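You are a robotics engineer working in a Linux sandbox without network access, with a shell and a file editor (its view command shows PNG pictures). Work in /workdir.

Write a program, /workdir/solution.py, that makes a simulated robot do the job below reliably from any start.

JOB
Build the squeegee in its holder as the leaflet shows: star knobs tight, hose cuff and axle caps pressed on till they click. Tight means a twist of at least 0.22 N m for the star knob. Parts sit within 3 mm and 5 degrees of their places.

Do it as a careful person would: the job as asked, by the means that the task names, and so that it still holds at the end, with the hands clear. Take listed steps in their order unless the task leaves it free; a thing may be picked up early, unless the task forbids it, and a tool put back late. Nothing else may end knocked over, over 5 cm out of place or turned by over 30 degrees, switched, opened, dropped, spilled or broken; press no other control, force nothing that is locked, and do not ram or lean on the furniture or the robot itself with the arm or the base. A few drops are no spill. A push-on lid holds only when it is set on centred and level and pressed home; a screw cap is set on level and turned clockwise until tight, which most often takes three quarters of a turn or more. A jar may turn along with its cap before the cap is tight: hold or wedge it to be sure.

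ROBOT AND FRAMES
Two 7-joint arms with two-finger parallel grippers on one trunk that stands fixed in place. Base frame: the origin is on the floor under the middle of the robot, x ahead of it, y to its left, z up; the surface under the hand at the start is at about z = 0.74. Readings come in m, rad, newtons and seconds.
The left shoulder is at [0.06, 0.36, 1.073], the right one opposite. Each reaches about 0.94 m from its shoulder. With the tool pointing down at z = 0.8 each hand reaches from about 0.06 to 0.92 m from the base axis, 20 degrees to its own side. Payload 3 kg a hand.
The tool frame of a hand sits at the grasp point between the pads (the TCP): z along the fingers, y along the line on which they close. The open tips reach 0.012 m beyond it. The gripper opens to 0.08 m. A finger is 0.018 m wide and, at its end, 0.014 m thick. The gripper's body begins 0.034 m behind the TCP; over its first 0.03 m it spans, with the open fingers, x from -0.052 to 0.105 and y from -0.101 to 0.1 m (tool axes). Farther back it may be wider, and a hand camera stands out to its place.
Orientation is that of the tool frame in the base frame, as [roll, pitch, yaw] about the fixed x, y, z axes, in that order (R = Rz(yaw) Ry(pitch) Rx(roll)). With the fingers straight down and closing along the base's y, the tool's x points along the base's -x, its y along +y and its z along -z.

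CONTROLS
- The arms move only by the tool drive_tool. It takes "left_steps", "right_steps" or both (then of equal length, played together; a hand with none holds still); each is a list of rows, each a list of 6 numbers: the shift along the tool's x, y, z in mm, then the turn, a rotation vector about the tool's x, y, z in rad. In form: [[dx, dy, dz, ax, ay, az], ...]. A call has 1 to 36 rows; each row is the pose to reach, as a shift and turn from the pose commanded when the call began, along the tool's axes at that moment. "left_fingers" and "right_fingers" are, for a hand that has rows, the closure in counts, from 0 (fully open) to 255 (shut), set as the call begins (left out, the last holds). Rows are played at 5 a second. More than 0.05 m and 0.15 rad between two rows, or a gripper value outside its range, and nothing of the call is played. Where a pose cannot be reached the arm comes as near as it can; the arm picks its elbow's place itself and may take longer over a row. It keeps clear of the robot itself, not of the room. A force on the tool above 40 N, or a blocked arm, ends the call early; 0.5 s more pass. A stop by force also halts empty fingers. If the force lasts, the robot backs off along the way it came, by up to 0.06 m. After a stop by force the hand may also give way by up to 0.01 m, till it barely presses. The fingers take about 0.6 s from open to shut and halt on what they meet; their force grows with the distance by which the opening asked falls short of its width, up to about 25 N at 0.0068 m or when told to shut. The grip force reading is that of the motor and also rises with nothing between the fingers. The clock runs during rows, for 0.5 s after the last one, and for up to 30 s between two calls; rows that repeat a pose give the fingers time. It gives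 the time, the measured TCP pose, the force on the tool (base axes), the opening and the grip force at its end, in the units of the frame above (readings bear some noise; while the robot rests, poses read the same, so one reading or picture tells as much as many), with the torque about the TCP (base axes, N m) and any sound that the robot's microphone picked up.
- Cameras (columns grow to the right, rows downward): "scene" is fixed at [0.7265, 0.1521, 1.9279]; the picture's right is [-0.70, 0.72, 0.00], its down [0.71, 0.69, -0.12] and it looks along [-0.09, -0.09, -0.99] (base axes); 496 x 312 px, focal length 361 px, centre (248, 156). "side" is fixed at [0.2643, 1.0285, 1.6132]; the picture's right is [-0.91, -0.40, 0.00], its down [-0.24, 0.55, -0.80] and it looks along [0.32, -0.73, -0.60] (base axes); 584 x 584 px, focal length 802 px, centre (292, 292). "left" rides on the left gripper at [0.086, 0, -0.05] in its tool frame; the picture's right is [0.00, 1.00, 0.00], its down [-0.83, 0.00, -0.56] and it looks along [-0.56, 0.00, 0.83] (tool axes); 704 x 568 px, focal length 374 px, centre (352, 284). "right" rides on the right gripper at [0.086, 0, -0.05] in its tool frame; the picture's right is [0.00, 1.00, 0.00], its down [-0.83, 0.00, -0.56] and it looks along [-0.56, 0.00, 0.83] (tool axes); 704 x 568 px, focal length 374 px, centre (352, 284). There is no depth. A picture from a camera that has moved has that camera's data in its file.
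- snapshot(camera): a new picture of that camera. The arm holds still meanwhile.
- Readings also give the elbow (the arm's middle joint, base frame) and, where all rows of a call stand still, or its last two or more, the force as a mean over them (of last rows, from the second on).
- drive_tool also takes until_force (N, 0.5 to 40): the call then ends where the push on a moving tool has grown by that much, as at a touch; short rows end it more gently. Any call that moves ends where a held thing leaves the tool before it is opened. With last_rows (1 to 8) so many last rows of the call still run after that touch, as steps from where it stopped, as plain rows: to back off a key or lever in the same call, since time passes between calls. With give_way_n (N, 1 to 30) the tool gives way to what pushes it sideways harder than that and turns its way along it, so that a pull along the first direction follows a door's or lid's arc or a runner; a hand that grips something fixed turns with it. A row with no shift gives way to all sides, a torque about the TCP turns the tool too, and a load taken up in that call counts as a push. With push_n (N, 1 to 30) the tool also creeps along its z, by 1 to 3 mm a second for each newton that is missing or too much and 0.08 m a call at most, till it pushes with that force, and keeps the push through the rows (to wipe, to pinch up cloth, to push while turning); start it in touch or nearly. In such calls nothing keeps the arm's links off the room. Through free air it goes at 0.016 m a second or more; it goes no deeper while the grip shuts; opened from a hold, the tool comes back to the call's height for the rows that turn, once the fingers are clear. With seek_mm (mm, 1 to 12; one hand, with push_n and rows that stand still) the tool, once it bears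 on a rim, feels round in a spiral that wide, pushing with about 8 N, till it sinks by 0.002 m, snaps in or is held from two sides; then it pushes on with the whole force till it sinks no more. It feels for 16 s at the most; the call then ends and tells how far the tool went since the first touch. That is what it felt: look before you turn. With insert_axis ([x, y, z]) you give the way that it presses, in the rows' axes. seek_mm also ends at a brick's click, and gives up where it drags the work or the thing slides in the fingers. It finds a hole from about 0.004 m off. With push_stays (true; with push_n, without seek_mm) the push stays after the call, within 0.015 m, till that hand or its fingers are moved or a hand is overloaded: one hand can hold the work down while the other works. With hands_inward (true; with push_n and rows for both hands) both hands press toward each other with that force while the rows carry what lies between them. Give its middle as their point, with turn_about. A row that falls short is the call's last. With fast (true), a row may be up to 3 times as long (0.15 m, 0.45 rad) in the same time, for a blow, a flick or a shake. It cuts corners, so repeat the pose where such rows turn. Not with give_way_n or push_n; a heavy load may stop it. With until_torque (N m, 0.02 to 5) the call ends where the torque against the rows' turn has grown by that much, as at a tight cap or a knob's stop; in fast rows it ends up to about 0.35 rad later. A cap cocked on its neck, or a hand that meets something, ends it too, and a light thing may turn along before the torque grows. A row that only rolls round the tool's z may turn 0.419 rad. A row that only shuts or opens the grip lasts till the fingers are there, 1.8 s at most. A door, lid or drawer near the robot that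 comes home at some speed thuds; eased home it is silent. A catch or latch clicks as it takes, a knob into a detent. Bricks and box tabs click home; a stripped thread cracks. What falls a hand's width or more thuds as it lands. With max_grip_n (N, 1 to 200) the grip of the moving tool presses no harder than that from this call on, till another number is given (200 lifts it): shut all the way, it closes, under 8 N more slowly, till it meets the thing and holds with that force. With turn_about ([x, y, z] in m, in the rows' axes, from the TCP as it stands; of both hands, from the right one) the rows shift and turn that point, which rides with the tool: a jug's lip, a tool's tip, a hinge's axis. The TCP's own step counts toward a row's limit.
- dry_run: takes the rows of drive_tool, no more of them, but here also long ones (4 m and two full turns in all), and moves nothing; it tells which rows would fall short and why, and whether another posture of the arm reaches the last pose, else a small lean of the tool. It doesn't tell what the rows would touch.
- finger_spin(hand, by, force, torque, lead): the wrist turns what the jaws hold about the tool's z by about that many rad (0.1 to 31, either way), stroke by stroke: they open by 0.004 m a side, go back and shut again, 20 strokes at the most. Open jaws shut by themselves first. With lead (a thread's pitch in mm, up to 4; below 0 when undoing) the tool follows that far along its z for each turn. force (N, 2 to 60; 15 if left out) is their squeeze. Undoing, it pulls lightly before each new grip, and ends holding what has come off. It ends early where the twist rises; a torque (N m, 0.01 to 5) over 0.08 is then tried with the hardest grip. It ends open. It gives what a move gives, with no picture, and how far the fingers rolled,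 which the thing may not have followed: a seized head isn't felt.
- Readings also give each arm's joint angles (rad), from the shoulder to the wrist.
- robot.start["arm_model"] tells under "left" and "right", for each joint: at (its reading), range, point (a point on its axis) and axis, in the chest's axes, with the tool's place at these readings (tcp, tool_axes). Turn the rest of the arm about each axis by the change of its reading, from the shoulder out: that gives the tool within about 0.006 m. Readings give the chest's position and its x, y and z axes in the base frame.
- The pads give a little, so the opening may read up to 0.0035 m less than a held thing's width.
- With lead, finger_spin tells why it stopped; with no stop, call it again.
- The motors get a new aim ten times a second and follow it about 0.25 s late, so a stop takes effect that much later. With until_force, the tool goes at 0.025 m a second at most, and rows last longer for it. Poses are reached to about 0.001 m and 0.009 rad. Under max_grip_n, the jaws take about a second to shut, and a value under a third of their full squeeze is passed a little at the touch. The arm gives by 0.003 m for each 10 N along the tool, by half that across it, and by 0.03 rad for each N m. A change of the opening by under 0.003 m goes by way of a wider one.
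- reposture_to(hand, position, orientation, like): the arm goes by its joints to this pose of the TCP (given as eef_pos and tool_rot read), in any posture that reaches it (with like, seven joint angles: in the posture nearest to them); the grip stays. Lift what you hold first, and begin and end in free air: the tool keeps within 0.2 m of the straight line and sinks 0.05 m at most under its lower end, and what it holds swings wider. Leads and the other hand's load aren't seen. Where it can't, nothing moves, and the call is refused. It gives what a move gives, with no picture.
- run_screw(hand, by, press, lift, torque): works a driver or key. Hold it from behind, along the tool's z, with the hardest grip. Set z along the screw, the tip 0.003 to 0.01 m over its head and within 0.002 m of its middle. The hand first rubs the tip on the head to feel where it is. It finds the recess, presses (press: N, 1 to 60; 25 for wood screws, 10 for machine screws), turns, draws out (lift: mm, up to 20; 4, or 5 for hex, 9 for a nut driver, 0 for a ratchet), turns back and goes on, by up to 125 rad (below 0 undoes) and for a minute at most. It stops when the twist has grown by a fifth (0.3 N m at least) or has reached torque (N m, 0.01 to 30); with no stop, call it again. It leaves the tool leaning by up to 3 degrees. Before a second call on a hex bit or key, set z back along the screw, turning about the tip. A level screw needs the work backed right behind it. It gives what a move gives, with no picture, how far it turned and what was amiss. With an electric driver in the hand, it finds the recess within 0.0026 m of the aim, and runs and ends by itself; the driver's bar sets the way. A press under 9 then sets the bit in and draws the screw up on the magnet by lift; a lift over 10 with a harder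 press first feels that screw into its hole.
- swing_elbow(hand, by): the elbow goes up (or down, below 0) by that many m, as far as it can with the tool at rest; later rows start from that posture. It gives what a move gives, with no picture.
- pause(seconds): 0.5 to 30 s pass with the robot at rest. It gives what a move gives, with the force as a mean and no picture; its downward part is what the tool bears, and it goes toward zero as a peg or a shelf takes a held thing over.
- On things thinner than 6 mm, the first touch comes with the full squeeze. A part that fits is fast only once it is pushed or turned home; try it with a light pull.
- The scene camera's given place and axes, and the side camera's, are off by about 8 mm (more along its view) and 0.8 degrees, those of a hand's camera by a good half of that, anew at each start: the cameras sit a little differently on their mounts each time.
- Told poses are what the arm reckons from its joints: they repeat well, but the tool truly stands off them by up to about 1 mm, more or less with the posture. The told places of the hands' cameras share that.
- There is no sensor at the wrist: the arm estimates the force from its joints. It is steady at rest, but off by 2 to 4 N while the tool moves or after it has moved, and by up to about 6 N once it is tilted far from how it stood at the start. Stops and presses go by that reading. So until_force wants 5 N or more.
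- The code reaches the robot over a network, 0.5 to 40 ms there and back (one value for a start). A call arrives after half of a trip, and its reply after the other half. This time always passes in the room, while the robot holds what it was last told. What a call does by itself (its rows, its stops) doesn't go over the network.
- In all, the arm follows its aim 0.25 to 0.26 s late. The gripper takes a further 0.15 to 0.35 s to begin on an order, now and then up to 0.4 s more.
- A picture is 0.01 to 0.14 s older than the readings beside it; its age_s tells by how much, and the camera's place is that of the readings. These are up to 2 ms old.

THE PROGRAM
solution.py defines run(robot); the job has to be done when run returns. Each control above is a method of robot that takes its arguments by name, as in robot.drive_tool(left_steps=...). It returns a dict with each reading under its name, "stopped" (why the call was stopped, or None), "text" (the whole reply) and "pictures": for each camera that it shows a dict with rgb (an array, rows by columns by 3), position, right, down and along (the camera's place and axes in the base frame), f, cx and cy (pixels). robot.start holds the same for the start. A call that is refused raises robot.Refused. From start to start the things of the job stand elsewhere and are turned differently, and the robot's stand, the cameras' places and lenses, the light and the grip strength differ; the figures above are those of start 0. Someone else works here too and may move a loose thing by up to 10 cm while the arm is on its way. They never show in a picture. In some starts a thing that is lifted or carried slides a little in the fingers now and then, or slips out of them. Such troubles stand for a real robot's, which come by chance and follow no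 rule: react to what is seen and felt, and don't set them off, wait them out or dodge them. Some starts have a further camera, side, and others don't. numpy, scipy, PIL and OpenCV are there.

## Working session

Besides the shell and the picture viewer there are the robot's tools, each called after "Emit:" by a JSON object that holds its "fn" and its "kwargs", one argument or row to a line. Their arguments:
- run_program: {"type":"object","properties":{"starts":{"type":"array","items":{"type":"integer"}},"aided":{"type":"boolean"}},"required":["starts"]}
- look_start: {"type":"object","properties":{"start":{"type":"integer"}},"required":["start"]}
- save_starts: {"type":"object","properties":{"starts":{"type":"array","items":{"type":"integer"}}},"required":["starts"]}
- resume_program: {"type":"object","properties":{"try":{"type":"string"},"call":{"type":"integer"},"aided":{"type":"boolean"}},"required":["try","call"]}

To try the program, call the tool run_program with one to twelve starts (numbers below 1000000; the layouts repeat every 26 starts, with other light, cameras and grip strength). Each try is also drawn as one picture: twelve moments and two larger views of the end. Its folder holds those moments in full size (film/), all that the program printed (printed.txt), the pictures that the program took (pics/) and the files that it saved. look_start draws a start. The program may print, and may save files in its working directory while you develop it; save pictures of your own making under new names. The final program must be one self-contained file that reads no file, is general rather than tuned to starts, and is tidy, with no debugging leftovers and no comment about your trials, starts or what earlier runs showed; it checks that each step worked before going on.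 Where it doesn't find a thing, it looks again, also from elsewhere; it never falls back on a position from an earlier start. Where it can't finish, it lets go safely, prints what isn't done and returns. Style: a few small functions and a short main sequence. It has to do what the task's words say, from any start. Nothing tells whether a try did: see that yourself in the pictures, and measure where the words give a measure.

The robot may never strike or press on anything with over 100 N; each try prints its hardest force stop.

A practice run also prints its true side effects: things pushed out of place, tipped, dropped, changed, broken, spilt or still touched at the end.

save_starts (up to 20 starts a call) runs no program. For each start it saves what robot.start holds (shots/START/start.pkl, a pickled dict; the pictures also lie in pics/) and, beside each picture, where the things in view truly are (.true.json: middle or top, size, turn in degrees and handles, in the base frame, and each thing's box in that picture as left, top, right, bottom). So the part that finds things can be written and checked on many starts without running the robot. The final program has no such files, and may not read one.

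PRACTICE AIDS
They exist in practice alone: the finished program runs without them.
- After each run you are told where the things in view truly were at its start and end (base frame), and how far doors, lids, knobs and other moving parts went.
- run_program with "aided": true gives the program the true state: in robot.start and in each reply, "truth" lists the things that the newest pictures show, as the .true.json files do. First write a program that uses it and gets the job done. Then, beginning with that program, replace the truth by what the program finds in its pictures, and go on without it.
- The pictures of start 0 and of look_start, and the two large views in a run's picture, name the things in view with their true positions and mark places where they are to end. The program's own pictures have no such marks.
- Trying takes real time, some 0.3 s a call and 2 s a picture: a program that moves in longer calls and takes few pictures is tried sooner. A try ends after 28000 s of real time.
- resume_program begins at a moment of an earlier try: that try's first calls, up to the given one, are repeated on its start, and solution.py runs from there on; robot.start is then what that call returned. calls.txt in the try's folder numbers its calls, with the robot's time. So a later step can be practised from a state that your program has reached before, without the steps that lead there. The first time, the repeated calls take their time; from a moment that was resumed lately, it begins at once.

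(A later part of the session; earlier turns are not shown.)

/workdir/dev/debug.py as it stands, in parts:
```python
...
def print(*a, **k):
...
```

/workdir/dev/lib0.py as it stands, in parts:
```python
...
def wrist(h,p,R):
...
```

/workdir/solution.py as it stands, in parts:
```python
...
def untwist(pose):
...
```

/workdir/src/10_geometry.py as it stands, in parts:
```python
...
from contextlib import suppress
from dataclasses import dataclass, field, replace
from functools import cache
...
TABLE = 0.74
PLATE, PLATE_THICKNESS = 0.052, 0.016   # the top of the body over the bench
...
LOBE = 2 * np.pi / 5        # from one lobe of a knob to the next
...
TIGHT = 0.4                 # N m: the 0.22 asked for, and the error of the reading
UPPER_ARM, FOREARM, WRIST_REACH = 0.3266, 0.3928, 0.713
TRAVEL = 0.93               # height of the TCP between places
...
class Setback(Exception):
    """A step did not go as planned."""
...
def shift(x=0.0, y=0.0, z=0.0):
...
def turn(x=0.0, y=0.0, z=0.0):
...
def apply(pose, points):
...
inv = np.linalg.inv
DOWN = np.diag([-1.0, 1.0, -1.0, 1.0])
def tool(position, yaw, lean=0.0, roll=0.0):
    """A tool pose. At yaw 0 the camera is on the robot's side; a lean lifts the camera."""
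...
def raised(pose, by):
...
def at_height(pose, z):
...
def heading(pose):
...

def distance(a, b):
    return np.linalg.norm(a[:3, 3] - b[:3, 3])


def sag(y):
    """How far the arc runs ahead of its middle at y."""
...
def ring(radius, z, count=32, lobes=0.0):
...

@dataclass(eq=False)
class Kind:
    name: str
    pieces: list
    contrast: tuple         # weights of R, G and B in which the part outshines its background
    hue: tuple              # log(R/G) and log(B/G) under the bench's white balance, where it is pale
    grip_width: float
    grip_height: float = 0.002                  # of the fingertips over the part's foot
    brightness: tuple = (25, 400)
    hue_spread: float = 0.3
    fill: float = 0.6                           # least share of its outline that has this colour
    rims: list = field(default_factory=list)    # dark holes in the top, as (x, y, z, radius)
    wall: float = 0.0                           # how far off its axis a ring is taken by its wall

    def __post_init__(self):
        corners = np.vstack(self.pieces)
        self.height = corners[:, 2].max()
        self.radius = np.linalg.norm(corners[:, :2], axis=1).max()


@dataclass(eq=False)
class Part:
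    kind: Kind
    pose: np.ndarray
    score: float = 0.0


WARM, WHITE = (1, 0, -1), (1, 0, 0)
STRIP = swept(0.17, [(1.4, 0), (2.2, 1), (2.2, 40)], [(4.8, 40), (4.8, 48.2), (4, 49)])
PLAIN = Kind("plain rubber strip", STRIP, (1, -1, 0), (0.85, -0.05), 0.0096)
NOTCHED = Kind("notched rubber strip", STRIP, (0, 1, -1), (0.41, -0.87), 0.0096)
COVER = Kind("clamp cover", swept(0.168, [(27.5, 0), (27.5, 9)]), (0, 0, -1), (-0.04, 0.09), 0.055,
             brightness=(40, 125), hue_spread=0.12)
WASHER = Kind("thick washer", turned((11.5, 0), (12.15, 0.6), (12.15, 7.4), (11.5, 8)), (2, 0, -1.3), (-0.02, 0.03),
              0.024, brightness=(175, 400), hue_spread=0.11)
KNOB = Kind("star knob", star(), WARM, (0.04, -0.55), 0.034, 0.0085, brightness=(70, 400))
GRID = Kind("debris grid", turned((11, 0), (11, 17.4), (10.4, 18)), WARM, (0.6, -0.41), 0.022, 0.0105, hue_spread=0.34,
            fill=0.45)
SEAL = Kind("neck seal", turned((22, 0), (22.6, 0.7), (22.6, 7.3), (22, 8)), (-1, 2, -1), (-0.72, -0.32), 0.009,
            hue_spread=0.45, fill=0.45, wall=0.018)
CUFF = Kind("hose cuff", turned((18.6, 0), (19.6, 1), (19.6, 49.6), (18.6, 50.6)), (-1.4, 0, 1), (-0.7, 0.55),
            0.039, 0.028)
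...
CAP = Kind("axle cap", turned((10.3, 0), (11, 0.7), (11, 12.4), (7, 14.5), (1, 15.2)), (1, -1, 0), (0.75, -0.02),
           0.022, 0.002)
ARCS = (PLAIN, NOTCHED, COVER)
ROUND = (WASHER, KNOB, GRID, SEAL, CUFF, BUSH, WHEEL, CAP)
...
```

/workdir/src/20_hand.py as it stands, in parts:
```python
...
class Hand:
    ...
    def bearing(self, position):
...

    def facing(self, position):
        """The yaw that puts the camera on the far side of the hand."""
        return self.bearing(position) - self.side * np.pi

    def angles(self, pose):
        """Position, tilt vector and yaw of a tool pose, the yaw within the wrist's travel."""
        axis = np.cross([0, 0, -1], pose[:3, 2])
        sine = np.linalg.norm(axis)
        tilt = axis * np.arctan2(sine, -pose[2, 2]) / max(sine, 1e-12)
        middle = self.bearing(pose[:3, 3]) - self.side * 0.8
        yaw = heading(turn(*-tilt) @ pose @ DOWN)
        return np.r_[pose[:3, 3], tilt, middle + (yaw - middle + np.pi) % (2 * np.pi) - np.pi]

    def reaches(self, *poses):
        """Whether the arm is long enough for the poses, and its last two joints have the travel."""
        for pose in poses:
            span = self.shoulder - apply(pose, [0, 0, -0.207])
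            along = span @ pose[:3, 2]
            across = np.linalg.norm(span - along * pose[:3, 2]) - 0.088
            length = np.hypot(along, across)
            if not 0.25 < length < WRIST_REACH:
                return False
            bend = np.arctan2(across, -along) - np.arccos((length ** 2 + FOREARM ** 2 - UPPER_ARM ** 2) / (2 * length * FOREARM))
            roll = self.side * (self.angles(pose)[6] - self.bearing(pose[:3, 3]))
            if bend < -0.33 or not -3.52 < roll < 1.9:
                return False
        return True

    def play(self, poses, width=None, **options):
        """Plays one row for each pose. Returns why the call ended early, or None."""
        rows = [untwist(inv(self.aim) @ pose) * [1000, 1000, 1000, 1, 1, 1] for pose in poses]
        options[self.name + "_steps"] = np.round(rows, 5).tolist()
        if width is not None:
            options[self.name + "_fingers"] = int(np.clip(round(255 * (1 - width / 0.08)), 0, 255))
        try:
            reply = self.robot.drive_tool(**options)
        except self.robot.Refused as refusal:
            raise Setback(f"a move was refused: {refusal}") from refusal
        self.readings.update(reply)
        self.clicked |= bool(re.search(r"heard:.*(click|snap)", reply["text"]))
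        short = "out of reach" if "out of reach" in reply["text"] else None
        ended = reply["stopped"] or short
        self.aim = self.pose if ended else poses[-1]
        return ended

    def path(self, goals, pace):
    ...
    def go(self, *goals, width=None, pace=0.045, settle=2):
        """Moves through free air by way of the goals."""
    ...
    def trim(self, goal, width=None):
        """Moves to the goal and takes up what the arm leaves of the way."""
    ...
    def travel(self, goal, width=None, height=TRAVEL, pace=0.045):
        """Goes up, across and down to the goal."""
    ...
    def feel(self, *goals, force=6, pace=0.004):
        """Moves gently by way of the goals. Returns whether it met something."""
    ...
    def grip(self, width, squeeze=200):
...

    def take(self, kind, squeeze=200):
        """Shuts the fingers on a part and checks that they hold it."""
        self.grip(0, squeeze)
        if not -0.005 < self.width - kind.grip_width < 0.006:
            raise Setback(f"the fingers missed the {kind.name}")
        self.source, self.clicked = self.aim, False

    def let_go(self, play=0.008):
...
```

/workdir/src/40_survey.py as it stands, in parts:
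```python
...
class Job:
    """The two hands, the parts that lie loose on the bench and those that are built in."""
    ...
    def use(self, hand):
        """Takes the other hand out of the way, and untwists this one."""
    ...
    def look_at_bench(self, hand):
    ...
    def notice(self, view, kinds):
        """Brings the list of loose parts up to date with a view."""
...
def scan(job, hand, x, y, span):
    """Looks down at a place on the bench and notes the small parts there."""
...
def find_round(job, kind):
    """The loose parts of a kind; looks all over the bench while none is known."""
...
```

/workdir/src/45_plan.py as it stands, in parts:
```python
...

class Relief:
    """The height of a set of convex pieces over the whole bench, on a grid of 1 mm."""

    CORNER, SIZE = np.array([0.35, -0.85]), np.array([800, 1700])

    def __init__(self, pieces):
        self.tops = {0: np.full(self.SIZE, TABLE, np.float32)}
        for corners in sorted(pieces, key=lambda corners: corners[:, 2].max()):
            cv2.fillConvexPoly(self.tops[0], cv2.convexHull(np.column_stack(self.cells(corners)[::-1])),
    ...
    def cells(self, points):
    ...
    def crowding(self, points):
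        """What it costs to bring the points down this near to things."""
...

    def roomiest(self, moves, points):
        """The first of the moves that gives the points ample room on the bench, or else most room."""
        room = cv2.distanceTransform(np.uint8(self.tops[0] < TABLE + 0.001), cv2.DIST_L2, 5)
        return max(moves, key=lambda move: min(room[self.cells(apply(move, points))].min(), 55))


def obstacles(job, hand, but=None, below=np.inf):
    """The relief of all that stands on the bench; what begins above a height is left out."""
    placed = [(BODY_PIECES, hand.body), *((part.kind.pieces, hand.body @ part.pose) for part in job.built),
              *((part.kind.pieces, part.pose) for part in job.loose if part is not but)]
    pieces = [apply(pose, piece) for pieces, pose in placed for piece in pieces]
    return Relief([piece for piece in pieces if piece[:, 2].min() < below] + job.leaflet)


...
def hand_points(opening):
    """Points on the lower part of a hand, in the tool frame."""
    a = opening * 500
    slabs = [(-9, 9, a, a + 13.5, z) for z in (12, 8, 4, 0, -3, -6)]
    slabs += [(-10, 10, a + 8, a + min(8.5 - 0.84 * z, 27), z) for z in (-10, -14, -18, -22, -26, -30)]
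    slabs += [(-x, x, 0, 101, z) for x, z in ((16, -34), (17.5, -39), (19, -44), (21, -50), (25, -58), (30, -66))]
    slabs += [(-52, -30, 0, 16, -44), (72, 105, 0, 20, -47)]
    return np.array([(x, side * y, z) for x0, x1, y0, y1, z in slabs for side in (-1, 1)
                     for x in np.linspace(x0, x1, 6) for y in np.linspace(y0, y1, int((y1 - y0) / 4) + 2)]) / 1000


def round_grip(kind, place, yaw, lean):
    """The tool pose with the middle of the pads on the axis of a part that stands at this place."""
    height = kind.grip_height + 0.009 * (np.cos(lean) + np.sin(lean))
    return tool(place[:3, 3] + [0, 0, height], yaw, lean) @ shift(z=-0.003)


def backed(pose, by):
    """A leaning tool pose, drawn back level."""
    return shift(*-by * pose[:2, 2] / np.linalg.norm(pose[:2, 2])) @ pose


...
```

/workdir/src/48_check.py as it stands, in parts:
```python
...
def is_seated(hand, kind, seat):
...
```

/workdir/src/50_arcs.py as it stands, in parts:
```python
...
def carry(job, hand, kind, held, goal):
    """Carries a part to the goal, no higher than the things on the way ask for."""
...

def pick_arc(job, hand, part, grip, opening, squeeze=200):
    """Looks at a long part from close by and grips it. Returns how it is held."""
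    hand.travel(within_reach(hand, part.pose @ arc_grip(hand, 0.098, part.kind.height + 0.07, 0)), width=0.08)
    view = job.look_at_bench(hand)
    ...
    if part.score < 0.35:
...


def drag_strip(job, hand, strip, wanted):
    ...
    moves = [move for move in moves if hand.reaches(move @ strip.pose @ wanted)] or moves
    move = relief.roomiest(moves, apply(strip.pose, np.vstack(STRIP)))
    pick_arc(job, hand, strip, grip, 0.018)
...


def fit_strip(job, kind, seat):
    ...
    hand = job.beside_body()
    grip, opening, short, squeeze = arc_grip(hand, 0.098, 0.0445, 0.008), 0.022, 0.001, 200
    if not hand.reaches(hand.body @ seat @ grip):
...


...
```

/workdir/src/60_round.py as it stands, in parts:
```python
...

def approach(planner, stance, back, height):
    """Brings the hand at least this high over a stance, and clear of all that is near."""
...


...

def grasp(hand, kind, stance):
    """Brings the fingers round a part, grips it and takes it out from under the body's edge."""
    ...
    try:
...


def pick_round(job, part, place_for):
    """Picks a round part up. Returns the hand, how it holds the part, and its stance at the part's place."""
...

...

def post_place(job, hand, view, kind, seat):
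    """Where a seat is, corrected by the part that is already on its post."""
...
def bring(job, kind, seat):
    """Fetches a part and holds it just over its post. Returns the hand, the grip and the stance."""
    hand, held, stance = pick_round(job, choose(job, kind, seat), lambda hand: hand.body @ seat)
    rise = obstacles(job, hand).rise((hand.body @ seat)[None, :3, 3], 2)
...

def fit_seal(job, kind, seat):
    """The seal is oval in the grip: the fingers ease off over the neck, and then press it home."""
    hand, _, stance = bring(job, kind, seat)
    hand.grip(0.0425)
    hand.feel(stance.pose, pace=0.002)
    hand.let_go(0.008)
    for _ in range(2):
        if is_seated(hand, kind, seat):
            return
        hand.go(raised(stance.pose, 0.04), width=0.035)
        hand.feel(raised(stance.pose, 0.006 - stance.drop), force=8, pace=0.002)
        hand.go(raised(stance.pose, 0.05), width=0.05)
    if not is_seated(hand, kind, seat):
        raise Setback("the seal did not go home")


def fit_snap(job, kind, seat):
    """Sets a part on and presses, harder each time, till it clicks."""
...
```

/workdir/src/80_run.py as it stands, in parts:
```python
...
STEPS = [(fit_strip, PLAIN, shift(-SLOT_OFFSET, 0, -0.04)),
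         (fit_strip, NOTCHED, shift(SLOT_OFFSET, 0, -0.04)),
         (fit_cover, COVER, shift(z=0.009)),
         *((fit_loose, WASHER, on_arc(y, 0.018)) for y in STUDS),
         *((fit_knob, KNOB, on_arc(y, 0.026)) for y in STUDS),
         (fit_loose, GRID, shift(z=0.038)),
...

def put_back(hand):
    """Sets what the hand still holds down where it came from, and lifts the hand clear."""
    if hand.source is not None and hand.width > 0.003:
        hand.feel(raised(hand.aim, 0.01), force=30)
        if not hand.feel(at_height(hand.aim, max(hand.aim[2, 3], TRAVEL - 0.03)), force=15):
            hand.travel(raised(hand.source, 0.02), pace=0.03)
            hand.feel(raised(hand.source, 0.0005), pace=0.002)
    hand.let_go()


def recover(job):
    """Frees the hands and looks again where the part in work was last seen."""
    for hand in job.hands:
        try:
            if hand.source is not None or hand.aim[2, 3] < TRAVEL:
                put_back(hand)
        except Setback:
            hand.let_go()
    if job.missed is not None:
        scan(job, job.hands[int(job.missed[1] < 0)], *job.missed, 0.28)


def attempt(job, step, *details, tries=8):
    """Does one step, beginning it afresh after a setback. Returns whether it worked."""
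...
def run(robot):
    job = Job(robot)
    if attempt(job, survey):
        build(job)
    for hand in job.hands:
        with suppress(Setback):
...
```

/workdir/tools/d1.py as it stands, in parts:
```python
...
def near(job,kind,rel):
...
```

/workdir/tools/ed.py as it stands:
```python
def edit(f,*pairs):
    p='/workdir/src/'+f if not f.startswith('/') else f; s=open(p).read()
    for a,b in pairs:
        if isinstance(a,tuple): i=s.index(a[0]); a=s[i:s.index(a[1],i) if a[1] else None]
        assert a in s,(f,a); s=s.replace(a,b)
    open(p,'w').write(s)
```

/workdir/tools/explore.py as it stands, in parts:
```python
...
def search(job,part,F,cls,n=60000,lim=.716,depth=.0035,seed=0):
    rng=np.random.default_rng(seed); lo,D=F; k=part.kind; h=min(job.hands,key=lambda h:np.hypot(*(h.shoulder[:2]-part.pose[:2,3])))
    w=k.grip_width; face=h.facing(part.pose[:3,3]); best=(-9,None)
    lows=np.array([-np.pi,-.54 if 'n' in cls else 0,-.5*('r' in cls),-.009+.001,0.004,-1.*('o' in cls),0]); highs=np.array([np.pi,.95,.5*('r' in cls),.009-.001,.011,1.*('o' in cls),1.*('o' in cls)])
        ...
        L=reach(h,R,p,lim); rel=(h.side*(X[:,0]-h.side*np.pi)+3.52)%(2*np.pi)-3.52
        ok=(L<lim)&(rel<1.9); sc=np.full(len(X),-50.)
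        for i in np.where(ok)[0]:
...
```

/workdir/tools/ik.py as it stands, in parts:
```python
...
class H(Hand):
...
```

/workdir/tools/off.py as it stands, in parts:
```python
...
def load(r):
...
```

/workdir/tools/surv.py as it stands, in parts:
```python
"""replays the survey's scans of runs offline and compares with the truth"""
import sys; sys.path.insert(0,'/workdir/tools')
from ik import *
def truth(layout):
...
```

```bash
cd /workdir && cat > /tmp/ed1.py <<'E'
import sys; sys.path.insert(0,'/workdir/tools')
from ed import edit
edit('10_geometry.py',
('''UPPER_ARM, FOREARM, WRIST_REACH = 0.3266, 0.3928, 0.713''','''UPPER_ARM, FOREARM = 0.3266, 0.3928'''),
('''    wall: float = 0.0                           # how far off its axis a ring is taken by its wall
''','''    wall: float = 0.0                           # how far off its axis a ring is taken by its wall
    squeeze: float = 200
'''),
('''        self.height = corners[:, 2].max()
        self.radius = np.linalg.norm(corners[:, :2], axis=1).max()
''','''        radii = np.linalg.norm(corners[:, :2], axis=1)
        self.height, self.radius = corners[:, 2].max(), radii.max()
        self.grip_top = corners[radii > min(self.grip_width / 2, self.radius) - 0.0002, 2].max()
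'''),
('''(-0.72, -0.32), 0.009,
            hue_spread=0.45, fill=0.45, wall=0.018)''','''(-0.72, -0.32), 0.009,
            0.003, hue_spread=0.45, fill=0.45, wall=0.018, squeeze=6)'''),
)
edit('20_hand.py',
(('''    def facing(self''','''    def angles'''),''),
('''    def reaches(self, *poses):''','''    def reaches(self, *poses, spare=0.006):'''),
('''< length < WRIST_REACH:''','''< length < UPPER_ARM + FOREARM - spare:'''),
('''    def take(self, kind, squeeze=200):''','''    def take(self, kind, squeeze=None):'''),
('''        self.grip(0, squeeze)
''','''        self.grip(0, squeeze or kind.squeeze)
'''),
)
edit('45_plan.py',
(('''LEANS = ''','''class Relief'''),'''# Ways to get round a part: play of the fingers, length of a level slide in, the side toward which it lies, cost.
WAYS_IN = [(0.016, 0, 0, 0), (0.008, 0, 0, 0.3), (0.005, 0, 0, 0.9), (0.014, 0.04, 0, 1.0), (0.008, 0.04, 0, 1.3),
           *((0.08, slide, side, 1.8) for slide in (0, 0.04) for side in (-1, 1))]
DROPS = {KNOB: [0], SEAL: [0.037], CUFF: [0], CAP: [0]}     # how high over its seat a part may be let go


'''),
(('''    def roomiest''','''def obstacles'''),'''    def by_room(self, moves, points):
        """The moves that give the points ample room on the bench, and then the others by their room."""
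        room = cv2.distanceTransform(np.uint8(self.tops[0] < TABLE + 0.001), cv2.DIST_L2, 5)
        return sorted(moves, key=lambda move: -min(room[self.cells(apply(move, points))].min(), 55))


'''),
('''(21, -50), (25, -58), (30, -66))]
    slabs += [(-52, -30, 0, 16, -44), (72, 105, 0, 20, -47)]''','''(20.5, -50), (21, -58), (22, -68))]
    slabs += [(-23, 23, 0, 40, -58), (-28, 28, 0, 40, -68), (-52, -30, 0, 16, -44), (30, 72, 0, 8, -60), (72, 105, 0, 20, -47)]'''),
(('''def round_grip''','''def backed'''),'''def hold_at(lean, point, height):
    """A hold is the tool's pose in a part's frame; this one has a point of the tool on the part's axis."""
    return tool((0, 0, height), 0, lean) @ shift(*-np.array(point))


def firm_holds(kind):
    """Holds with the middle of the pads, each with its cost."""
    return [(hold_at(lean, (0, y, 0.003), kind.grip_height + 0.009 * (np.cos(lean) + np.sin(lean))), lean)
            for lean in np.arange(0.1, 0.91, 0.1) for y in {kind.wall, -kind.wall}]


def tip_holds(kind):
    """Holds on a part's very top with the tips of the pads. They do to get it out of a tight place."""
    holds = [(hold_at(lean, (x, y, 0.011), kind.grip_top - 0.0035), 2.2 + 60 * abs(x))
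             for x in (0, -0.004, -0.0075) for lean in np.arange(0.12, 0.93, 0.04) for y in {kind.wall, -kind.wall}]
    return [(hold, cost) for hold, cost in holds if apply(hold, (-0.009, 0, 0.012))[2] > 0.0018]


'''),
(('''@dataclass
class Stance''',None),'''@dataclass
class Stance:
    """A way to have the fingers round a part."""
    cost: float = np.inf
    pose: np.ndarray = None
    opening: float = 0.0
    slide: float = 0.0      # the level way in, to a part under the body's edge
    drop: float = 0.0
    stroke: float = 0.0     # how far a knob is turned with one grip


@dataclass
class Plan:
    cost: float = np.inf
    hand: Hand = None
    hold: np.ndarray = None
    pick: Stance = None
    put: Stance = None


class Planner:
    """Chooses how one hand picks a loose part up and sets it down, on the body or on the bench."""

    def __init__(self, job, hand, part, seat):
        self.hand, self.part, self.seat, self.tried = hand, part, seat, job.tried
        self.relief, self.floor = obstacles(job, hand, part), obstacles(job, hand, part, below=TABLE + 0.02)
        self.places = free_places(job, part, self.relief) if seat is None else [hand.body @ seat]
        self.spare = 0.0025 if seat is None else 0.006

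    def round_about(self, place, hold, count):
        """The hold at so many turns round a part, the cheapest with the camera on the far side."""
        poses = [place @ turn(z=yaw - np.pi / 2) @ hold for yaw in np.arange(count) * 2 * np.pi / count]
        costs = [0.3 * (1 - np.cos(heading(pose) - self.hand.bearing(place[:3, 3]))) for pose in poses]
        return sorted(zip(poses, costs), key=lambda way: way[1])

    def way_in(self, pose, hold, opening, slide):
        """What it costs to bring the hand to a pose, and to take the part out the same way."""
        own = apply(inv(hold), ring(self.part.kind.radius - 0.003, self.part.kind.height))
        points = apply(pose, np.vstack([hand_points(opening), own]))
        back = (backed(pose, slide) - pose)[:3, 3]
        cost = self.relief.crowding(points + back)
        if slide and cost < np.inf:
            points = np.vstack([points + share * back for share in np.arange(0, 1, 0.15)])
            low = points[:, 2] < TABLE + PLATE - PLATE_THICKNESS - 0.002
            cost = max(cost, self.floor.crowding(points[low]), self.relief.crowding(points[~low]))
        return cost

    def pick(self, hold, budget):
        kind, best = self.part.kind, Stance(budget)
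        grips = self.round_about(self.part.pose, hold, 10 if kind is KNOB else 48)
        for (play, slide, side, extra), (pose, cost) in product(WAYS_IN[:3] if kind.wall else WAYS_IN, grips):
            opening = min(kind.grip_width + play, 0.08)
            pose = pose @ shift(y=side * (opening - kind.grip_width - 0.008) / 2)
            cost += extra + sum(abs(pose - other).max() < 0.15 for other in self.tried)
            if cost < best.cost and self.hand.reaches(pose, spare=self.spare):
                cost += self.way_in(pose, hold, opening, slide)
                if cost < best.cost:
                    best = Stance(cost, pose, opening, slide)
        return best

    def put(self, hold, budget):
        kind, best, seated = self.part.kind, Stance(budget), self.seat is not None
        drops = DROPS.get(kind, [0, 0.004, 0.008, 0.012]) if seated else [0]
        strokes = [LOBE, LOBE / 2] if seated and kind is KNOB else [0]
        for place, drop, stroke in product(self.places, drops, strokes):
            for pose, cost in self.round_about(raised(place, drop), hold, 96 if stroke else 24):
                cost += 60 * (drop - drops[0]) + (stroke < strokes[0])
                if cost > best.cost - 0.01:
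                    break
                poses = [place @ turn(z=-angle) @ inv(place) @ pose for angle in np.arange(0, stroke + 0.1, LOBE / 4)]
                if self.hand.reaches(*poses):
                    points = hand_points(kind.grip_width + 0.006)
                    cost += self.relief.crowding(np.vstack([apply(pose, points) for pose in poses]))
                    if cost < best.cost:
                        best = Stance(cost, poses[0], drop=drop, stroke=stroke)
        return best


def plan_carry(job, hands, part, seat=None):
    """The cheapest way to carry a part to a seat or, with none given, to a free place on the bench."""
    best = Plan()
    for hand in hands:
        if np.linalg.norm(part.pose[:2, 3] - hand.shoulder[:2]) > 0.92:
            continue
        planner = Planner(job, hand, part, seat)
        for hold, cost in firm_holds(part.kind) + (tip_holds(part.kind) if seat is None else []):
            if cost < best.cost and (pick := planner.pick(hold, best.cost - cost)).pose is not None:
                put = planner.put(hold, best.cost - cost - pick.cost)
                if put.pose is not None:
                    best = Plan(cost + pick.cost + put.cost, hand, hold, pick, put)
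    return best


def free_places(job, part, relief):
    """The emptiest places where both hands reach or, while the long parts lie there, to the side."""
    x, y = job.hands[0].body[:2, 3]
    if len(job.built) < len(ARCS):
        ys = y + np.sign(part.pose[1, 3] - y) * np.arange(0.33, 0.52, 0.03)
        places = [shift(x - back, y, TABLE) for back in (0.12, 0.09, 0.15, 0.06, 0.18) for y in ys]
    else:
        places = [shift(x - back, y, TABLE) for back in (0.15, 0.13, 0.17) for y in (0, 0.03, -0.03, 0.06, -0.06, 0.1, -0.1)]
    return relief.by_room(places, np.zeros((1, 3)))[:4]
'''))
edit('50_arcs.py',
('''relief.roomiest(moves, apply(strip.pose, np.vstack(STRIP)))''','''relief.by_room(moves, apply(strip.pose, np.vstack(STRIP)))[0]'''),
('''def pick_arc(job, hand, part, grip, opening, squeeze=200):''','''def pick_arc(job, hand, part, grip, opening, squeeze=None):'''),
('''0.022, 0.001, 200''','''0.022, 0.001, None'''))
edit('60_round.py',
(('''def approach''','''def grasp'''),'''def approach(job, plan, part, back, height):
    """Brings the hand at least this high over its stance at a part, and clear of all that is near."""
    hand, stance = plan.hand, plan.pick
    pose = backed(stance.pose, stance.slide + back)
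    rise = obstacles(job, hand, part).rise(apply(pose, hand_points(stance.opening)), 6)
    pose = raised(pose, max(rise + 0.006, height))
    if abs(at_height(hand.aim, pose[2, 3]) - pose).max() > 0.012:
        hand.travel(pose, width=stance.opening)
    hand.trim(pose, width=stance.opening)


def look_closely(job, plan, part):
    """Measures a loose part and its neighbours, from further back where the body hides it."""
    part.score = 0
    for back in (0, 0.04, 0.08):
        approach(job, plan, part, back, 0.045)
        job.notice(job.look_at_bench(plan.hand), ROUND)
        for other in job.loose:
            if other is not part and other.kind is part.kind and distance(other.pose, part.pose) < part.kind.radius:
                return other
    job.loose = [other for other in job.loose if other is not part]
    raise Setback(f"a {part.kind.name} is not where it was")


'''),
(('''def pick_round''','''def post_place'''),'''def pick_round(job, part, plan, seat=None):
    """Picks a round part up. Returns the hand, how it holds the part, and its stance at the part's place."""
    kind, job.missed = part.kind, part.pose[:2, 3]
    if plan.cost == np.inf:
        raise Setback(f"the hands can't get at a {kind.name}")
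    hand = job.use(plan.hand)
    part = look_closely(job, plan, part)
    plan = plan_carry(job, [hand], part, seat)
    if plan.cost == np.inf:
        raise Setback(f"the fingers don't fit round a {kind.name}")
    approach(job, plan, part, 0, kind.height - kind.grip_height + 0.004)
    job.tried.append(plan.pick.pose)
    held = inv(grasp(hand, kind, plan.pick)) @ plan.pick.pose @ inv(plan.hold)
    held[1, 3] = inv(plan.hold)[1, 3]
    job.loose.remove(part)
    return hand, held, plan.put


def set_out(job, part, plan=None):
    """Moves a part to a free place on the bench. Returns it as it then lies."""
    hand, held, stance = pick_round(job, part, plan or plan_carry(job, job.hands, part))
    carry(job, hand, part.kind, held, raised(stance.pose, 0.008))
    hand.feel(raised(stance.pose, 0.0005), pace=0.002)
    job.loose.append(Part(part.kind, at_height(hand.pose @ held, TABLE)))
    hand.let_go()
    return job.loose[-1]


def is_hemmed_in(job, part):
    """Whether there will be no firm hold on a part once the steps before its own are done."""
    last = max(index for index, (_, kind, _) in enumerate(STEPS) if kind is part.kind)
    then = copy(job)
    then.loose, then.built = [], [Part(kind, seat) for _, kind, seat in STEPS[:last]]
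    planners = [Planner(then, hand, part, STEPS[last][2]) for hand in job.hands]
    return all(planner.pick(hold, 2.5 - cost).pose is None for planner in planners for hold, cost in firm_holds(part.kind))


def clear_body(job):
    """Sets out the parts that lie under or behind the body, while it is still bare."""
    while part := next((part for part in job.loose if is_hemmed_in(job, part)), None):
        make_room(job, part)


def make_room(job, part):
    """Sets a part out or, where the hands can't get at it, its nearest neighbour."""
    plan = plan_carry(job, job.hands, part)
    neighbours = [other for other in job.loose if other is not part and distance(other.pose, part.pose) < 0.09]
    if plan.cost == np.inf and neighbours:
        part, plan = min(neighbours, key=lambda other: distance(other.pose, part.pose)), None
    set_out(job, part, plan)


def choose(job, kind, seat):
    """The leftmost part of a kind, with a plan to bring it. One that is awkward to bring is first set out."""
    for _ in range(3):
        part = max(find_round(job, kind), key=lambda part: part.pose[1, 3])
        plan = plan_carry(job, job.hands, part, seat)
        if plan.cost < 2.5 or plan.cost < plan_carry(job, job.hands, part).cost + 0.5:
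            break
        make_room(job, part)
    return part, plan


'''),
('''pick_round(job, choose(job, kind, seat), lambda hand: hand.body @ seat)''','''pick_round(job, *choose(job, kind, seat), seat)'''),
(('''def fit_seal''','''def fit_snap'''),'''def fit_seal(job, kind, seat):
    """The seal is held by its wall, so it is let go over the neck, and pressed home if it hangs."""
    hand, held, stance = bring(job, kind, seat)
    hand.feel(stance.pose, pace=0.002)
    hand.let_go()
    astride = raised(stance.pose @ shift(y=held[1, 3]), 0.005 - stance.drop)
    for _ in range(2):
        if is_seated(hand, kind, seat):
            return
        hand.go(raised(astride, 0.045), width=0.035)
        hand.feel(astride, force=8, pace=0.002)
        hand.go(raised(astride, 0.06), width=0.05)
    if not is_seated(hand, kind, seat):
        raise Setback("the seal did not go home")


'''))
edit('10_geometry.py',('''from dataclasses''','''from copy import copy
from dataclasses'''))
edit('80_run.py',
(('''def put_back''','''def attempt'''),'''def put_back(hand):
    """Sets what the hand still holds down where it came from, and lifts the hand clear."""
    if hand.source is not None and hand.width > 0.003:
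        hand.feel(raised(hand.aim, 0.01), force=30)
        if not hand.feel(at_height(hand.aim, max(hand.aim[2, 3], TRAVEL - 0.03)), force=15):
            with suppress(Setback):
                hand.travel(raised(hand.source, 0.02), height=TRAVEL - 0.03, pace=0.03)
            hand.feel(at_height(hand.aim, hand.source[2, 3] + 0.0005), pace=0.003)
    hand.let_go()


def recover(job):
    """Frees the hands and looks again where the part in work was last seen."""
    for hand in job.hands:
        if hand.source is not None or hand.aim[2, 3] < TRAVEL:
            with suppress(Setback):
                put_back(hand)
    if job.missed is not None:
        scan(job, job.hands[int(job.missed[1] < 0)], *job.missed, 0.28)


'''),
('''    if attempt(job, survey):
''','''    if attempt(job, survey):
        attempt(job, clear_body)
'''))
E
python3 /tmp/ed1.py && ./build.sh final && cat > tools/plans.py <<'E'
"""plans every round part of every layout offline"""
import sys,time; sys.path.insert(0,'/workdir/tools')
from surv import *
def job_of(L):
    job=Job.__new__(Job); job.built=[]; job.tried=[]; f=f'/workdir/dev/layout_{L}.pkl'
    if os.path.exists(f):
        bodies,loose,job.leaflet=pickle.load(open(f,'rb')); job.loose=[Part(KINDS[n],p,s) for n,p,s in loose]
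    else:
        T=truth(L); c=[t for t in T if t['name']=='clamp cover'][0]['centre']
        bodies=[shift(.8546 if c[0]>.75 else .8046,round(c[1]/.05)*.05,TABLE+PLATE)]*2; job.leaflet=[]
        job.loose=[Part(KINDS[t['name']],shift(*t['centre'][:2],TABLE)@turn(z=np.radians(t.get('yaw') or 0))) for t in T if KINDS[t['name']] in ROUND]
    job.hands=[H(n,b) for n,b in zip(('left','right'),bodies)]
    return job
def name(job,part):
    rel=np.round((inv(job.hands[0].body)@part.pose)[:2,3]*1000).astype(int); rel[0]-=sag(rel[1]/1000)*1000 if abs(rel[1])<300 else 0
    return f"{part.kind.name.split()[-1]}{rel.tolist()}"
def tell(job,part,p):
    if p.cost==np.inf: return name(job,part)+' inf'
    aside=(inv(p.pick.pose)@part.pose)[1,3]*1000
    return f"{name(job,part)} {p.cost:.1f} l{np.arccos(-p.hold[2,2]):.2f} o{(p.pick.opening-part.kind.grip_width)*1000:.0f} s{p.pick.slide} a{aside:.0f} pk{p.pick.cost:.1f} put{p.put.cost:.1f}"
OUT=[]
def fake_set_out(job,part,plan=None):
    plan=plan or plan_carry(job,job.hands,part); OUT.append('SO '+tell(job,part,plan) if plan.cost>1 else 'so')
    if plan.cost==np.inf: job.loose.remove(part); return
    part.pose=plan.put.pose@inv(plan.hold)
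make_room.__globals__['set_out']=fake_set_out
if __name__=='__main__':
  for L in map(int,sys.argv[1:]):
    job=job_of(L); t0=time.time(); OUT.clear(); clear_body(job); OUT.append(f'[{time.time()-t0:.0f}s]')
    for step,kind,seat in STEPS:
        if kind in ROUND and any(p.kind is kind for p in job.loose):
            try: part,plan=choose(job,kind,seat)
            except Exception as e: OUT.append(f'{kind.name} {type(e).__name__}'); job.built.append(Part(kind,seat)); continue
            if plan.cost>1.5: OUT.append(tell(job,part,plan))
            if part in job.loose: job.loose.remove(part)
        job.built.append(Part(kind,seat))
    print(L,f'{time.time()-t0:.0f}s',' | '.join(OUT),flush=True)
E
(timeout 550 python3 tools/plans.py 0 1 2 3 4 5 6 7 8 9 10 > /tmp/p1.txt 2>&1 & timeout 550 python3 tools/plans.py 11 12 13 14 15 16 17 18 19 20 21 22 23 24 25 > /tmp/p2.txt 2>&1; wait); cat /tmp/p1.txt /tmp/p2.txt
```

```text
0 2s [1s]
1 2s [1s]
2 4s [2s] | washer[-39, -224] 2.1 l0.30 o56 s0 a24 pk1.8 put0.0 | wheel[6, 245] 2.5 l0.40 o8 s0.04 a0 pk1.8 put0.3
3 11s SO bush[56, -250] 2.5 l0.60 o64 s0 a-28 pk1.9 put0.0 | SO cap[25, 209] 4.5 l0.60 o58 s0.04 a-25 pk2.1 put0.0 | [9s]
4 2s [1s]
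5 1s [1s]
6 5s [2s] | washer[29, -252] 2.3 l0.20 o56 s0 a-24 pk2.1 put0.0
7 5s SO knob[37, -254] 2.7 l0.32 o16 s0 a0 pk0.0 put0.0 | [3s] | grid[-20, -219] 2.4 l0.40 o58 s0.04 a-25 pk2.0 put0.0
8 14s SO cap[59, -176] inf | SO washer[-11, 212] inf | SO seal[76, 190] inf | [14s]
9 3s [1s]
10 2s [1s]
11 17s so | SO washer[-5, 212] inf | [15s]
12 3s [1s]
13 3s [1s]
14 11s SO cap[-2, -210] inf | [10s]
15 2s [1s]
16 5s SO cap[41, 245] 3.9 l0.40 o58 s0 a25 pk3.5 put0.0 | [4s]
17 4s SO wheel[70, 137] 2.4 l0.24 o16 s0 a-0 pk0.0 put0.0 | [3s]
18 7s SO cap[32, -242] 4.8 l0.28 o58 s0 a-25 pk2.1 put0.0 | [5s] | wheel[-12, 250] 1.6 l0.30 o16 s0 a0 pk1.0 put0.3
19 2s [1s]
20 2s [1s]
21 2s [1s]
22 4s [1s] | washer[-6, 221] 2.0 l0.80 o14 s0.04 a0 pk1.2 put0.0
23 2s [1s] | knob[-13, 233] 1.7 l0.30 o14 s0.04 a0 pk1.3 put0.1
24 2s [1s] | knob[-36, -438] 1.9 l0.80 o16 s0 a-0 pk0.1 put1.0 | so
25 6s SO knob[50, -86] inf | [4s]
```

```bash
cd /workdir && cat tools/ik.py | head -60; cat > /tmp/d2.py <<'E'
import sys; sys.path.insert(0,'/workdir/tools')
from d1 import *
for L,kind,rel in ((11,WASHER,(-5,212)),(8,WASHER,(-11,212)),(14,CAP,(-2,-210))):
    job=job_of(L); p=near(job,kind,rel); h=job.hands[int(rel[1]<0)]
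    for keep in (True,False):
      if not keep: job.loose=[p]
      pl=Planner(job,h,p,None); out=[]
      for hold,c in tip_holds(kind):
        if np.arccos(-hold[2,2])<.79: continue
        for pose,cost in pl.round_about(p.pose,hold,48):
            dev=(heading(pose)-h.bearing(p.pose[:3,3])+np.pi)%(2*np.pi)-np.pi
            if -1.9<dev*h.side<-.9:
                w=pl.way_in(pose,hold,kind.grip_width+.008,.04)
                if w<9: out.append((round(float(np.arccos(-hold[2,2])),2),round(c,1),round(float(dev),2),h.reaches(pose,spare=.0025),w))
      print(L,keep,out[-12:])
E
python3 /tmp/d2.py
```

```text
import sys; sys.path.insert(0,'/workdir/tools')
from off import *
ST=pickle.load(open('/workdir/shots/20/start.pkl','rb'))
def fk(side,q):
    m=ST['arm_model'][side]; T=np.eye(4)
    for p,a,q0,qq in zip(m['point'],m['axis'],m['at'],q):
        T=T@shift(*p)@turn(*(np.array(a)*(qq-q0)))@shift(*-np.array(p))
    E=shift(*m['tcp']); E[:3,:3]=np.array(m['tool_axes']).T
    return shift(*ST['chest position'])@T@E
def ik(side,pose,q3,q0=None):
    m=ST['arm_model'][side]; q0=np.array(m['at']) if q0 is None else q0
    f=lambda q: np.r_[untwist(inv(pose)@fk(side,q))*[10,10,10,1,1,1], q[2]-q3, 1e-3*(q-q0)]
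    r=least_squares(f,q0); return r.x, np.abs(r.fun[:6]).max()
class H(Hand):
    def __init__(s,name,body=None):
        s.name=name; s.side=1 if name=='left' else -1; s.shoulder=np.array([0.06,0.36*s.side,1.073]); s.body=body
if __name__=='__main__':
    h=H('left')
    for x in (0.643,0.596):
        pose=shift(x,0.068,TABLE)@arc_grip(h,0.098,0.0445,0.0092,roll=0.7); print(pose[:3,3])
        for q3 in (-0.8,-0.4,0,0.4,0.8): print(q3,*ik('left',pose,q3))
11 True []
11 False []
8 True [(0.8, 2.7, -1.05, False, 0.8), (0.84, 2.7, -1.05, False, 0.8), (0.84, 2.7, -1.18, False, 1.6), (0.88, 2.7, -0.92, False, 1.6), (0.88, 2.7, -1.05, False, 0.3), (0.88, 2.7, -1.18, False, 0.3), (0.92, 2.7, -0.92, False, 1.6), (0.92, 2.7, -1.05, False, 0.3), (0.92, 2.7, -1.18, False, 0.8)]
8 False [(0.8, 2.7, -1.05, False, 0.8), (0.84, 2.7, -1.05, False, 0.8), (0.84, 2.7, -1.18, False, 1.6), (0.88, 2.7, -0.92, False, 1.6), (0.88, 2.7, -1.05, False, 0.3), (0.88, 2.7, -1.18, False, 0.3), (0.92, 2.7, -0.92, False, 1.6), (0.92, 2.7, -1.05, False, 0.3), (0.92, 2.7, -1.18, False, 0.3), (0.92, 2.7, -1.31, True, 1.6)]
14 True [(0.92, 2.4, 1.05, False, 1.6), (0.92, 2.4, 1.18, False, 1.6)]
14 False [(0.92, 2.4, 1.05, False, 1.6), (0.92, 2.4, 1.18, False, 1.6)]
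```

```bash
cd /workdir && cat > /tmp/ed2.py <<'E'
import sys; sys.path.insert(0,'/workdir/tools')
from ed import edit
edit('20_hand.py',
(('''    def angles''','''    def play'''),'''    def wrist(self, pose):
        """How far the shoulder is from the wrist along and across the tool, and the last joint's turn."""
        x, y, z = (self.shoulder - pose[:3, 3]) @ pose[:3, :3]
        middle = -self.side * 0.8
        return z + 0.207, np.hypot(x, y) - 0.088, middle + wrapped(np.arctan2(y, x) - middle)

    def angles(self, pose):
        """Position, tilt vector and yaw of a tool pose, the yaw within the wrist's travel."""
        axis = np.cross([0, 0, -1], pose[:3, 2])
        sine = np.linalg.norm(axis)
        tilt = axis * np.arctan2(sine, -pose[2, 2]) / max(sine, 1e-12)
        near = self.bearing(pose[:3, 3]) + self.wrist(pose)[2]
        return np.r_[pose[:3, 3], tilt, near + wrapped(heading(turn(*-tilt) @ pose @ DOWN) - near)]

    def reaches(self, *poses, spare=0.006):
        """Whether the arm is long enough for the poses, and its last two joints have the travel."""
        for along, across, roll in map(self.wrist, poses):
            length = np.hypot(along, across)
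            if not (0.25 < length < UPPER_ARM + FOREARM - spare and -3.55 < self.side * roll < 1.98):
                return False
            elbow = np.arccos((length ** 2 + FOREARM ** 2 - UPPER_ARM ** 2) / (2 * length * FOREARM))
            if np.arctan2(across, -along) - elbow < -0.33:
                return False
        return True

'''))
edit('10_geometry.py',('''def distance(a, b):''','''def wrapped(angle):
    return (angle + np.pi) % (2 * np.pi) - np.pi


def distance(a, b):'''))
edit('45_plan.py',('''(0.008, 0.04, 0, 1.3),
''','''(0.008, 0.04, 0, 1.3),
           (0.005, 0.04, 0, 1.9), '''),('''           *((0.08, slide''','''*((0.08, slide'''))
E
python3 /tmp/ed2.py; grep -n "WAYS_IN =" -A2 src/45_plan.py; (timeout 550 python3 tools/plans.py 8 14 25 > /tmp/p1.txt 2>&1 & timeout 550 python3 tools/plans.py 11 2 3 7 16 18 > /tmp/p2.txt 2>&1; wait); cat /tmp/p1.txt /tmp/p2.txt; python3 tools/off.py runs/021_start11 2 0.7 11 12 | tail -3
```

```text
6:WAYS_IN = [(0.016, 0, 0, 0), (0.008, 0, 0, 0.3), (0.005, 0, 0, 0.9), (0.014, 0.04, 0, 1.0), (0.008, 0.04, 0, 1.3),
7-           (0.005, 0.04, 0, 1.9), *((0.08, slide, side, 1.8) for slide in (0, 0.04) for side in (-1, 1))]
8-DROPS = {KNOB: [0], SEAL: [0.037], CUFF: [0], CAP: [0]}     # how high over its seat a part may be let go
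8 9s SO cap[59, -176] inf | SO washer[-11, 212] 2.4 l0.90 o14 s0.04 a0 pk1.5 put0.0 | SO seal[76, 190] inf | [9s]
14 6s SO cap[-2, -210] 3.1 l0.90 o58 s0.04 a25 pk2.2 put0.1 | [5s]
25 6s SO knob[50, -86] inf | [4s] | washer[-36, -221] 1.5 l0.40 o14 s0.04 a0 pk1.1 put0.0
11 14s so | SO washer[-5, 212] 2.9 l0.90 o56 s0.04 a-24 pk1.9 put0.0 | [12s]
2 5s [2s] | washer[-39, -224] 2.4 l0.30 o56 s0 a24 pk2.1 put0.0 | wheel[6, 245] 2.4 l0.40 o8 s0.04 a0 pk1.8 put0.2
3 9s SO bush[56, -250] 2.5 l0.60 o64 s0 a-28 pk1.9 put0.0 | SO cap[25, 209] 4.5 l0.60 o58 s0.04 a-25 pk2.1 put0.0 | [8s]
7 4s SO knob[37, -254] 2.7 l0.32 o16 s0 a0 pk0.0 put0.0 | [2s] | grid[-20, -219] 1.9 l0.80 o14 s0.04 a-0 pk1.1 put0.0
16 3s SO cap[41, 245] 1.3 l0.90 o16 s0 a0 pk0.4 put0.0 | [2s]
18 3s [1s] | cap[32, -242] 2.3 l0.90 o14 s0.04 a0 pk1.4 put0.0
```

View /tmp/a.png

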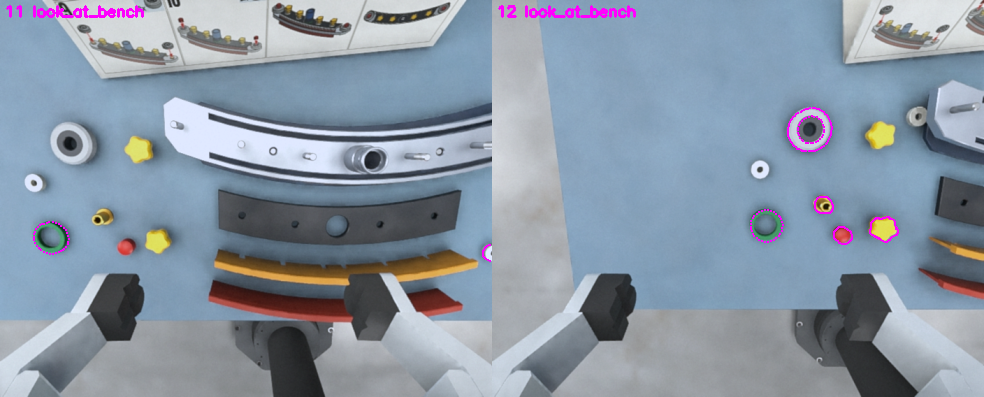

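```bash
cd /workdir && cat > dev/e5.py <<'E'


def run(robot):
    job = Job(robot); h = job.hands[0]
    def dry(*goals):
        ps = []; start = h.angles(h.aim)
        for g in map(h.angles, goals):
            ps += [shift(*q[:3]) @ turn(*q[3:6]) @ turn(z=q[6]) @ DOWN for q in np.linspace(start, g, 13)[1:]]; start = g
        rows = [untwist(inv(h.aim) @ p) * [1000, 1000, 1000, 1, 1, 1] for p in ps]
        try: r = robot.dry_run(left_steps=np.round(rows, 5).tolist()); return r['text'].replace('\n', ' ')
        except robot.Refused as e: return 'REF ' + str(e)
    out = []
    for pos, lean, devs in (((0.80, 0.31, 0.755), 0.9, (-0.2, -0.3, -0.4, -0.5, -0.6, -0.75, -0.9, -1.05, -1.3)), ((0.70, 0.31, 0.755), 0.1, (-0.4, -0.55, -0.7, -0.9, -1.05, -1.2))):
        for dev in devs:
            p = tool(pos, h.bearing(pos) + np.pi + dev, lean); a, c, r = h.wrist(p)
            out.append(f"{lean} {dev} L{np.hypot(a, c):.3f} r{r:.2f} rT{h.wrist(at_height(p, TRAVEL))[2]:.2f} " + dry(at_height(p, TRAVEL), p))
    for lean in (0.3, 0.6):
        for L in (0.714, 0.7165, 0.718, 0.7195, 0.722):
            x = min(np.arange(0.8, 1.0, 0.0002), key=lambda x: abs(np.hypot(*h.wrist(tool((x, 0.3, 0.755), np.pi, lean))[:2]) - L)); p = tool((x, 0.3, 0.755), np.pi, lean)
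            out.append(f"{lean} L{L} x{x:.4f} " + dry(at_height(p, TRAVEL), p))
    open('dry.txt', 'w').write('\n'.join(out))
E
cat src/*.py dev/e5.py > solution.py; python3 -m py_compile solution.py; sed -i 's/ok=(L<lim)&(rel<1.9)/sv=np.einsum("ni,nij->nj",h.shoulder-p,R); rel=(h.side*np.arctan2(sv[:,1],sv[:,0])+3.6)%(2*np.pi)-3.6; ok=(L<lim)\&(rel<2.0)/' tools/explore.py; sed -i 's/^from d1 import \*/from d1 import */' tools/explore.py; sed -i "s/face=h.facing(part.pose\[:3,3\])/face=h.bearing(part.pose[:3,3])-h.side*np.pi/" tools/explore.py; sed -i "s/for a in \[.*\]\[int/for a in ['25:knob:50:-86','8:cap:59:-176','3:cap:25:209','8:seal:76:190'][int/" /tmp/e2.py; (python3 /tmp/e2.py 0 > /tmp/p1.txt 2>&1 & python3 /tmp/e2.py 1 > /tmp/p2.txt 2>&1; wait); cat /tmp/p1.txt /tmp/p2.txt
```

```text
25:knob:50:-86 :-0.0 
25:knob:50:-86 :1.0 yaw=-0.32 lean=0.32 roll=0.00 qx=-8 qz=8 op=39 off=-0 L=0.718
25:knob:50:-86 n:-0.0 
25:knob:50:-86 n:1.0 yaw=-0.32 lean=0.32 roll=0.00 qx=-8 qz=9 op=39 off=-0 L=0.717
25:knob:50:-86 no:1.0 yaw=3.05 lean=-0.30 roll=0.00 qx=7 qz=7 op=79 off=20 L=0.715
25:knob:50:-86 no:1.0 yaw=3.09 lean=-0.29 roll=0.00 qx=8 qz=11 op=80 off=20 L=0.717
25:knob:50:-86 nro:2.4 yaw=2.99 lean=-0.29 roll=0.04 qx=8 qz=10 op=80 off=20 L=0.716
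25:knob:50:-86 nro:3.6 yaw=3.00 lean=-0.27 roll=0.04 qx=7 qz=11 op=80 off=20 L=0.718
3:cap:25:209 :-0.1 
3:cap:25:209 :-0.1 
3:cap:25:209 n:-0.1 
3:cap:25:209 n:-0.1 
3:cap:25:209 no:8.0 yaw=-1.43 lean=0.94 roll=0.00 qx=-3 qz=10 op=78 off=-25 L=0.715
8:cap:59:-176 :-1.0 
8:cap:59:-176 :-1.0 
8:cap:59:-176 n:-0.4 
8:cap:59:-176 n:-0.3 
8:cap:59:-176 no:-0.2 
8:cap:59:-176 no:-0.1 
8:cap:59:-176 nro:-0.1 
8:cap:59:-176 nro:-0.1 
8:seal:76:190 :-1.9 
8:seal:76:190 :-1.5 
8:seal:76:190 n:-1.9 
8:seal:76:190 n:-1.5 
8:seal:76:190 no:-2.0 
8:seal:76:190 no:-1.5 
8:seal:76:190 nro:-2.0 
8:seal:76:190 nro:-1.7 
```

Emit:
{"fn": "run_program", "kwargs": {
  "starts": [0]
}}

```text
start 0: the program ran to its end; ended at 1 s after 25 calls; force stops 0; side effects: none; picture: runs/022_start0/film.png
truly, at the start (base frame, m): notched rubber strip middle [0.657, -0.05, 0.764], turned -90.0 degrees; plain rubber strip middle [0.597, -0.077, 0.764], turned -86.0 degrees; clamp cover middle [0.72, -0.05, 0.744], turned -90.0 degrees; thick washer middle [0.884, 0.318, 0.744], turned 49.0 degrees; thick washer middle [0.691, 0.377, 0.744], turned 38.0 degrees; thick washer middle [0.739, -0.286, 0.744], turned 111.0 degrees; thick washer middle [0.674, -0.349, 0.744], turned 84.0 degrees; flanged bush middle [0.67, 0.206, 0.75], turned 164.0 degrees; bumper wheel middle [0.689, 0.285, 0.748], turned 15.0 degrees; flanged bush middle [0.69, -0.4, 0.75], turned 142.0 degrees; bumper wheel middle [0.717, -0.593, 0.748], turned -27.0 degrees; neck seal middle [0.623, 0.431, 0.744], turned 15.0 degrees; debris grid middle [0.785, -0.259, 0.749], turned 41.0 degrees; star knob middle [0.721, 0.207, 0.753], turned -178.0 degrees; star knob middle [0.889, 0.221, 0.753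], turned 33.0 degrees; star knob middle [0.765, -0.351, 0.753], turned -51.0 degrees
truly, at the end (base frame, m): notched rubber strip middle [0.657, -0.05, 0.764], turned -90.0 degrees; plain rubber strip middle [0.597, -0.077, 0.764], turned -86.0 degrees; clamp cover middle [0.72, -0.05, 0.744], turned -90.0 degrees; thick washer middle [0.884, 0.318, 0.744], turned 49.0 degrees; thick washer middle [0.691, 0.377, 0.744], turned 38.0 degrees; thick washer middle [0.739, -0.286, 0.744], turned 111.0 degrees; thick washer middle [0.674, -0.349, 0.744], turned 84.0 degrees; flanged bush middle [0.67, 0.206, 0.75], turned 164.0 degrees; bumper wheel middle [0.689, 0.285, 0.748], turned 15.0 degrees; flanged bush middle [0.69, -0.4, 0.75], turned 142.0 degrees; bumper wheel middle [0.717, -0.593, 0.748], turned -27.0 degrees; neck seal middle [0.623, 0.431, 0.744], turned 15.0 degrees; debris grid middle [0.785, -0.259, 0.749], turned 41.0 degrees; star knob middle [0.721, 0.207, 0.753], turned -178.0 degrees; star knob middle [0.889, 0.221, 0.753], turned 33.0 degrees; star knob middle [0.765, -0.351, 0.753], turned -51.0 degrees
```

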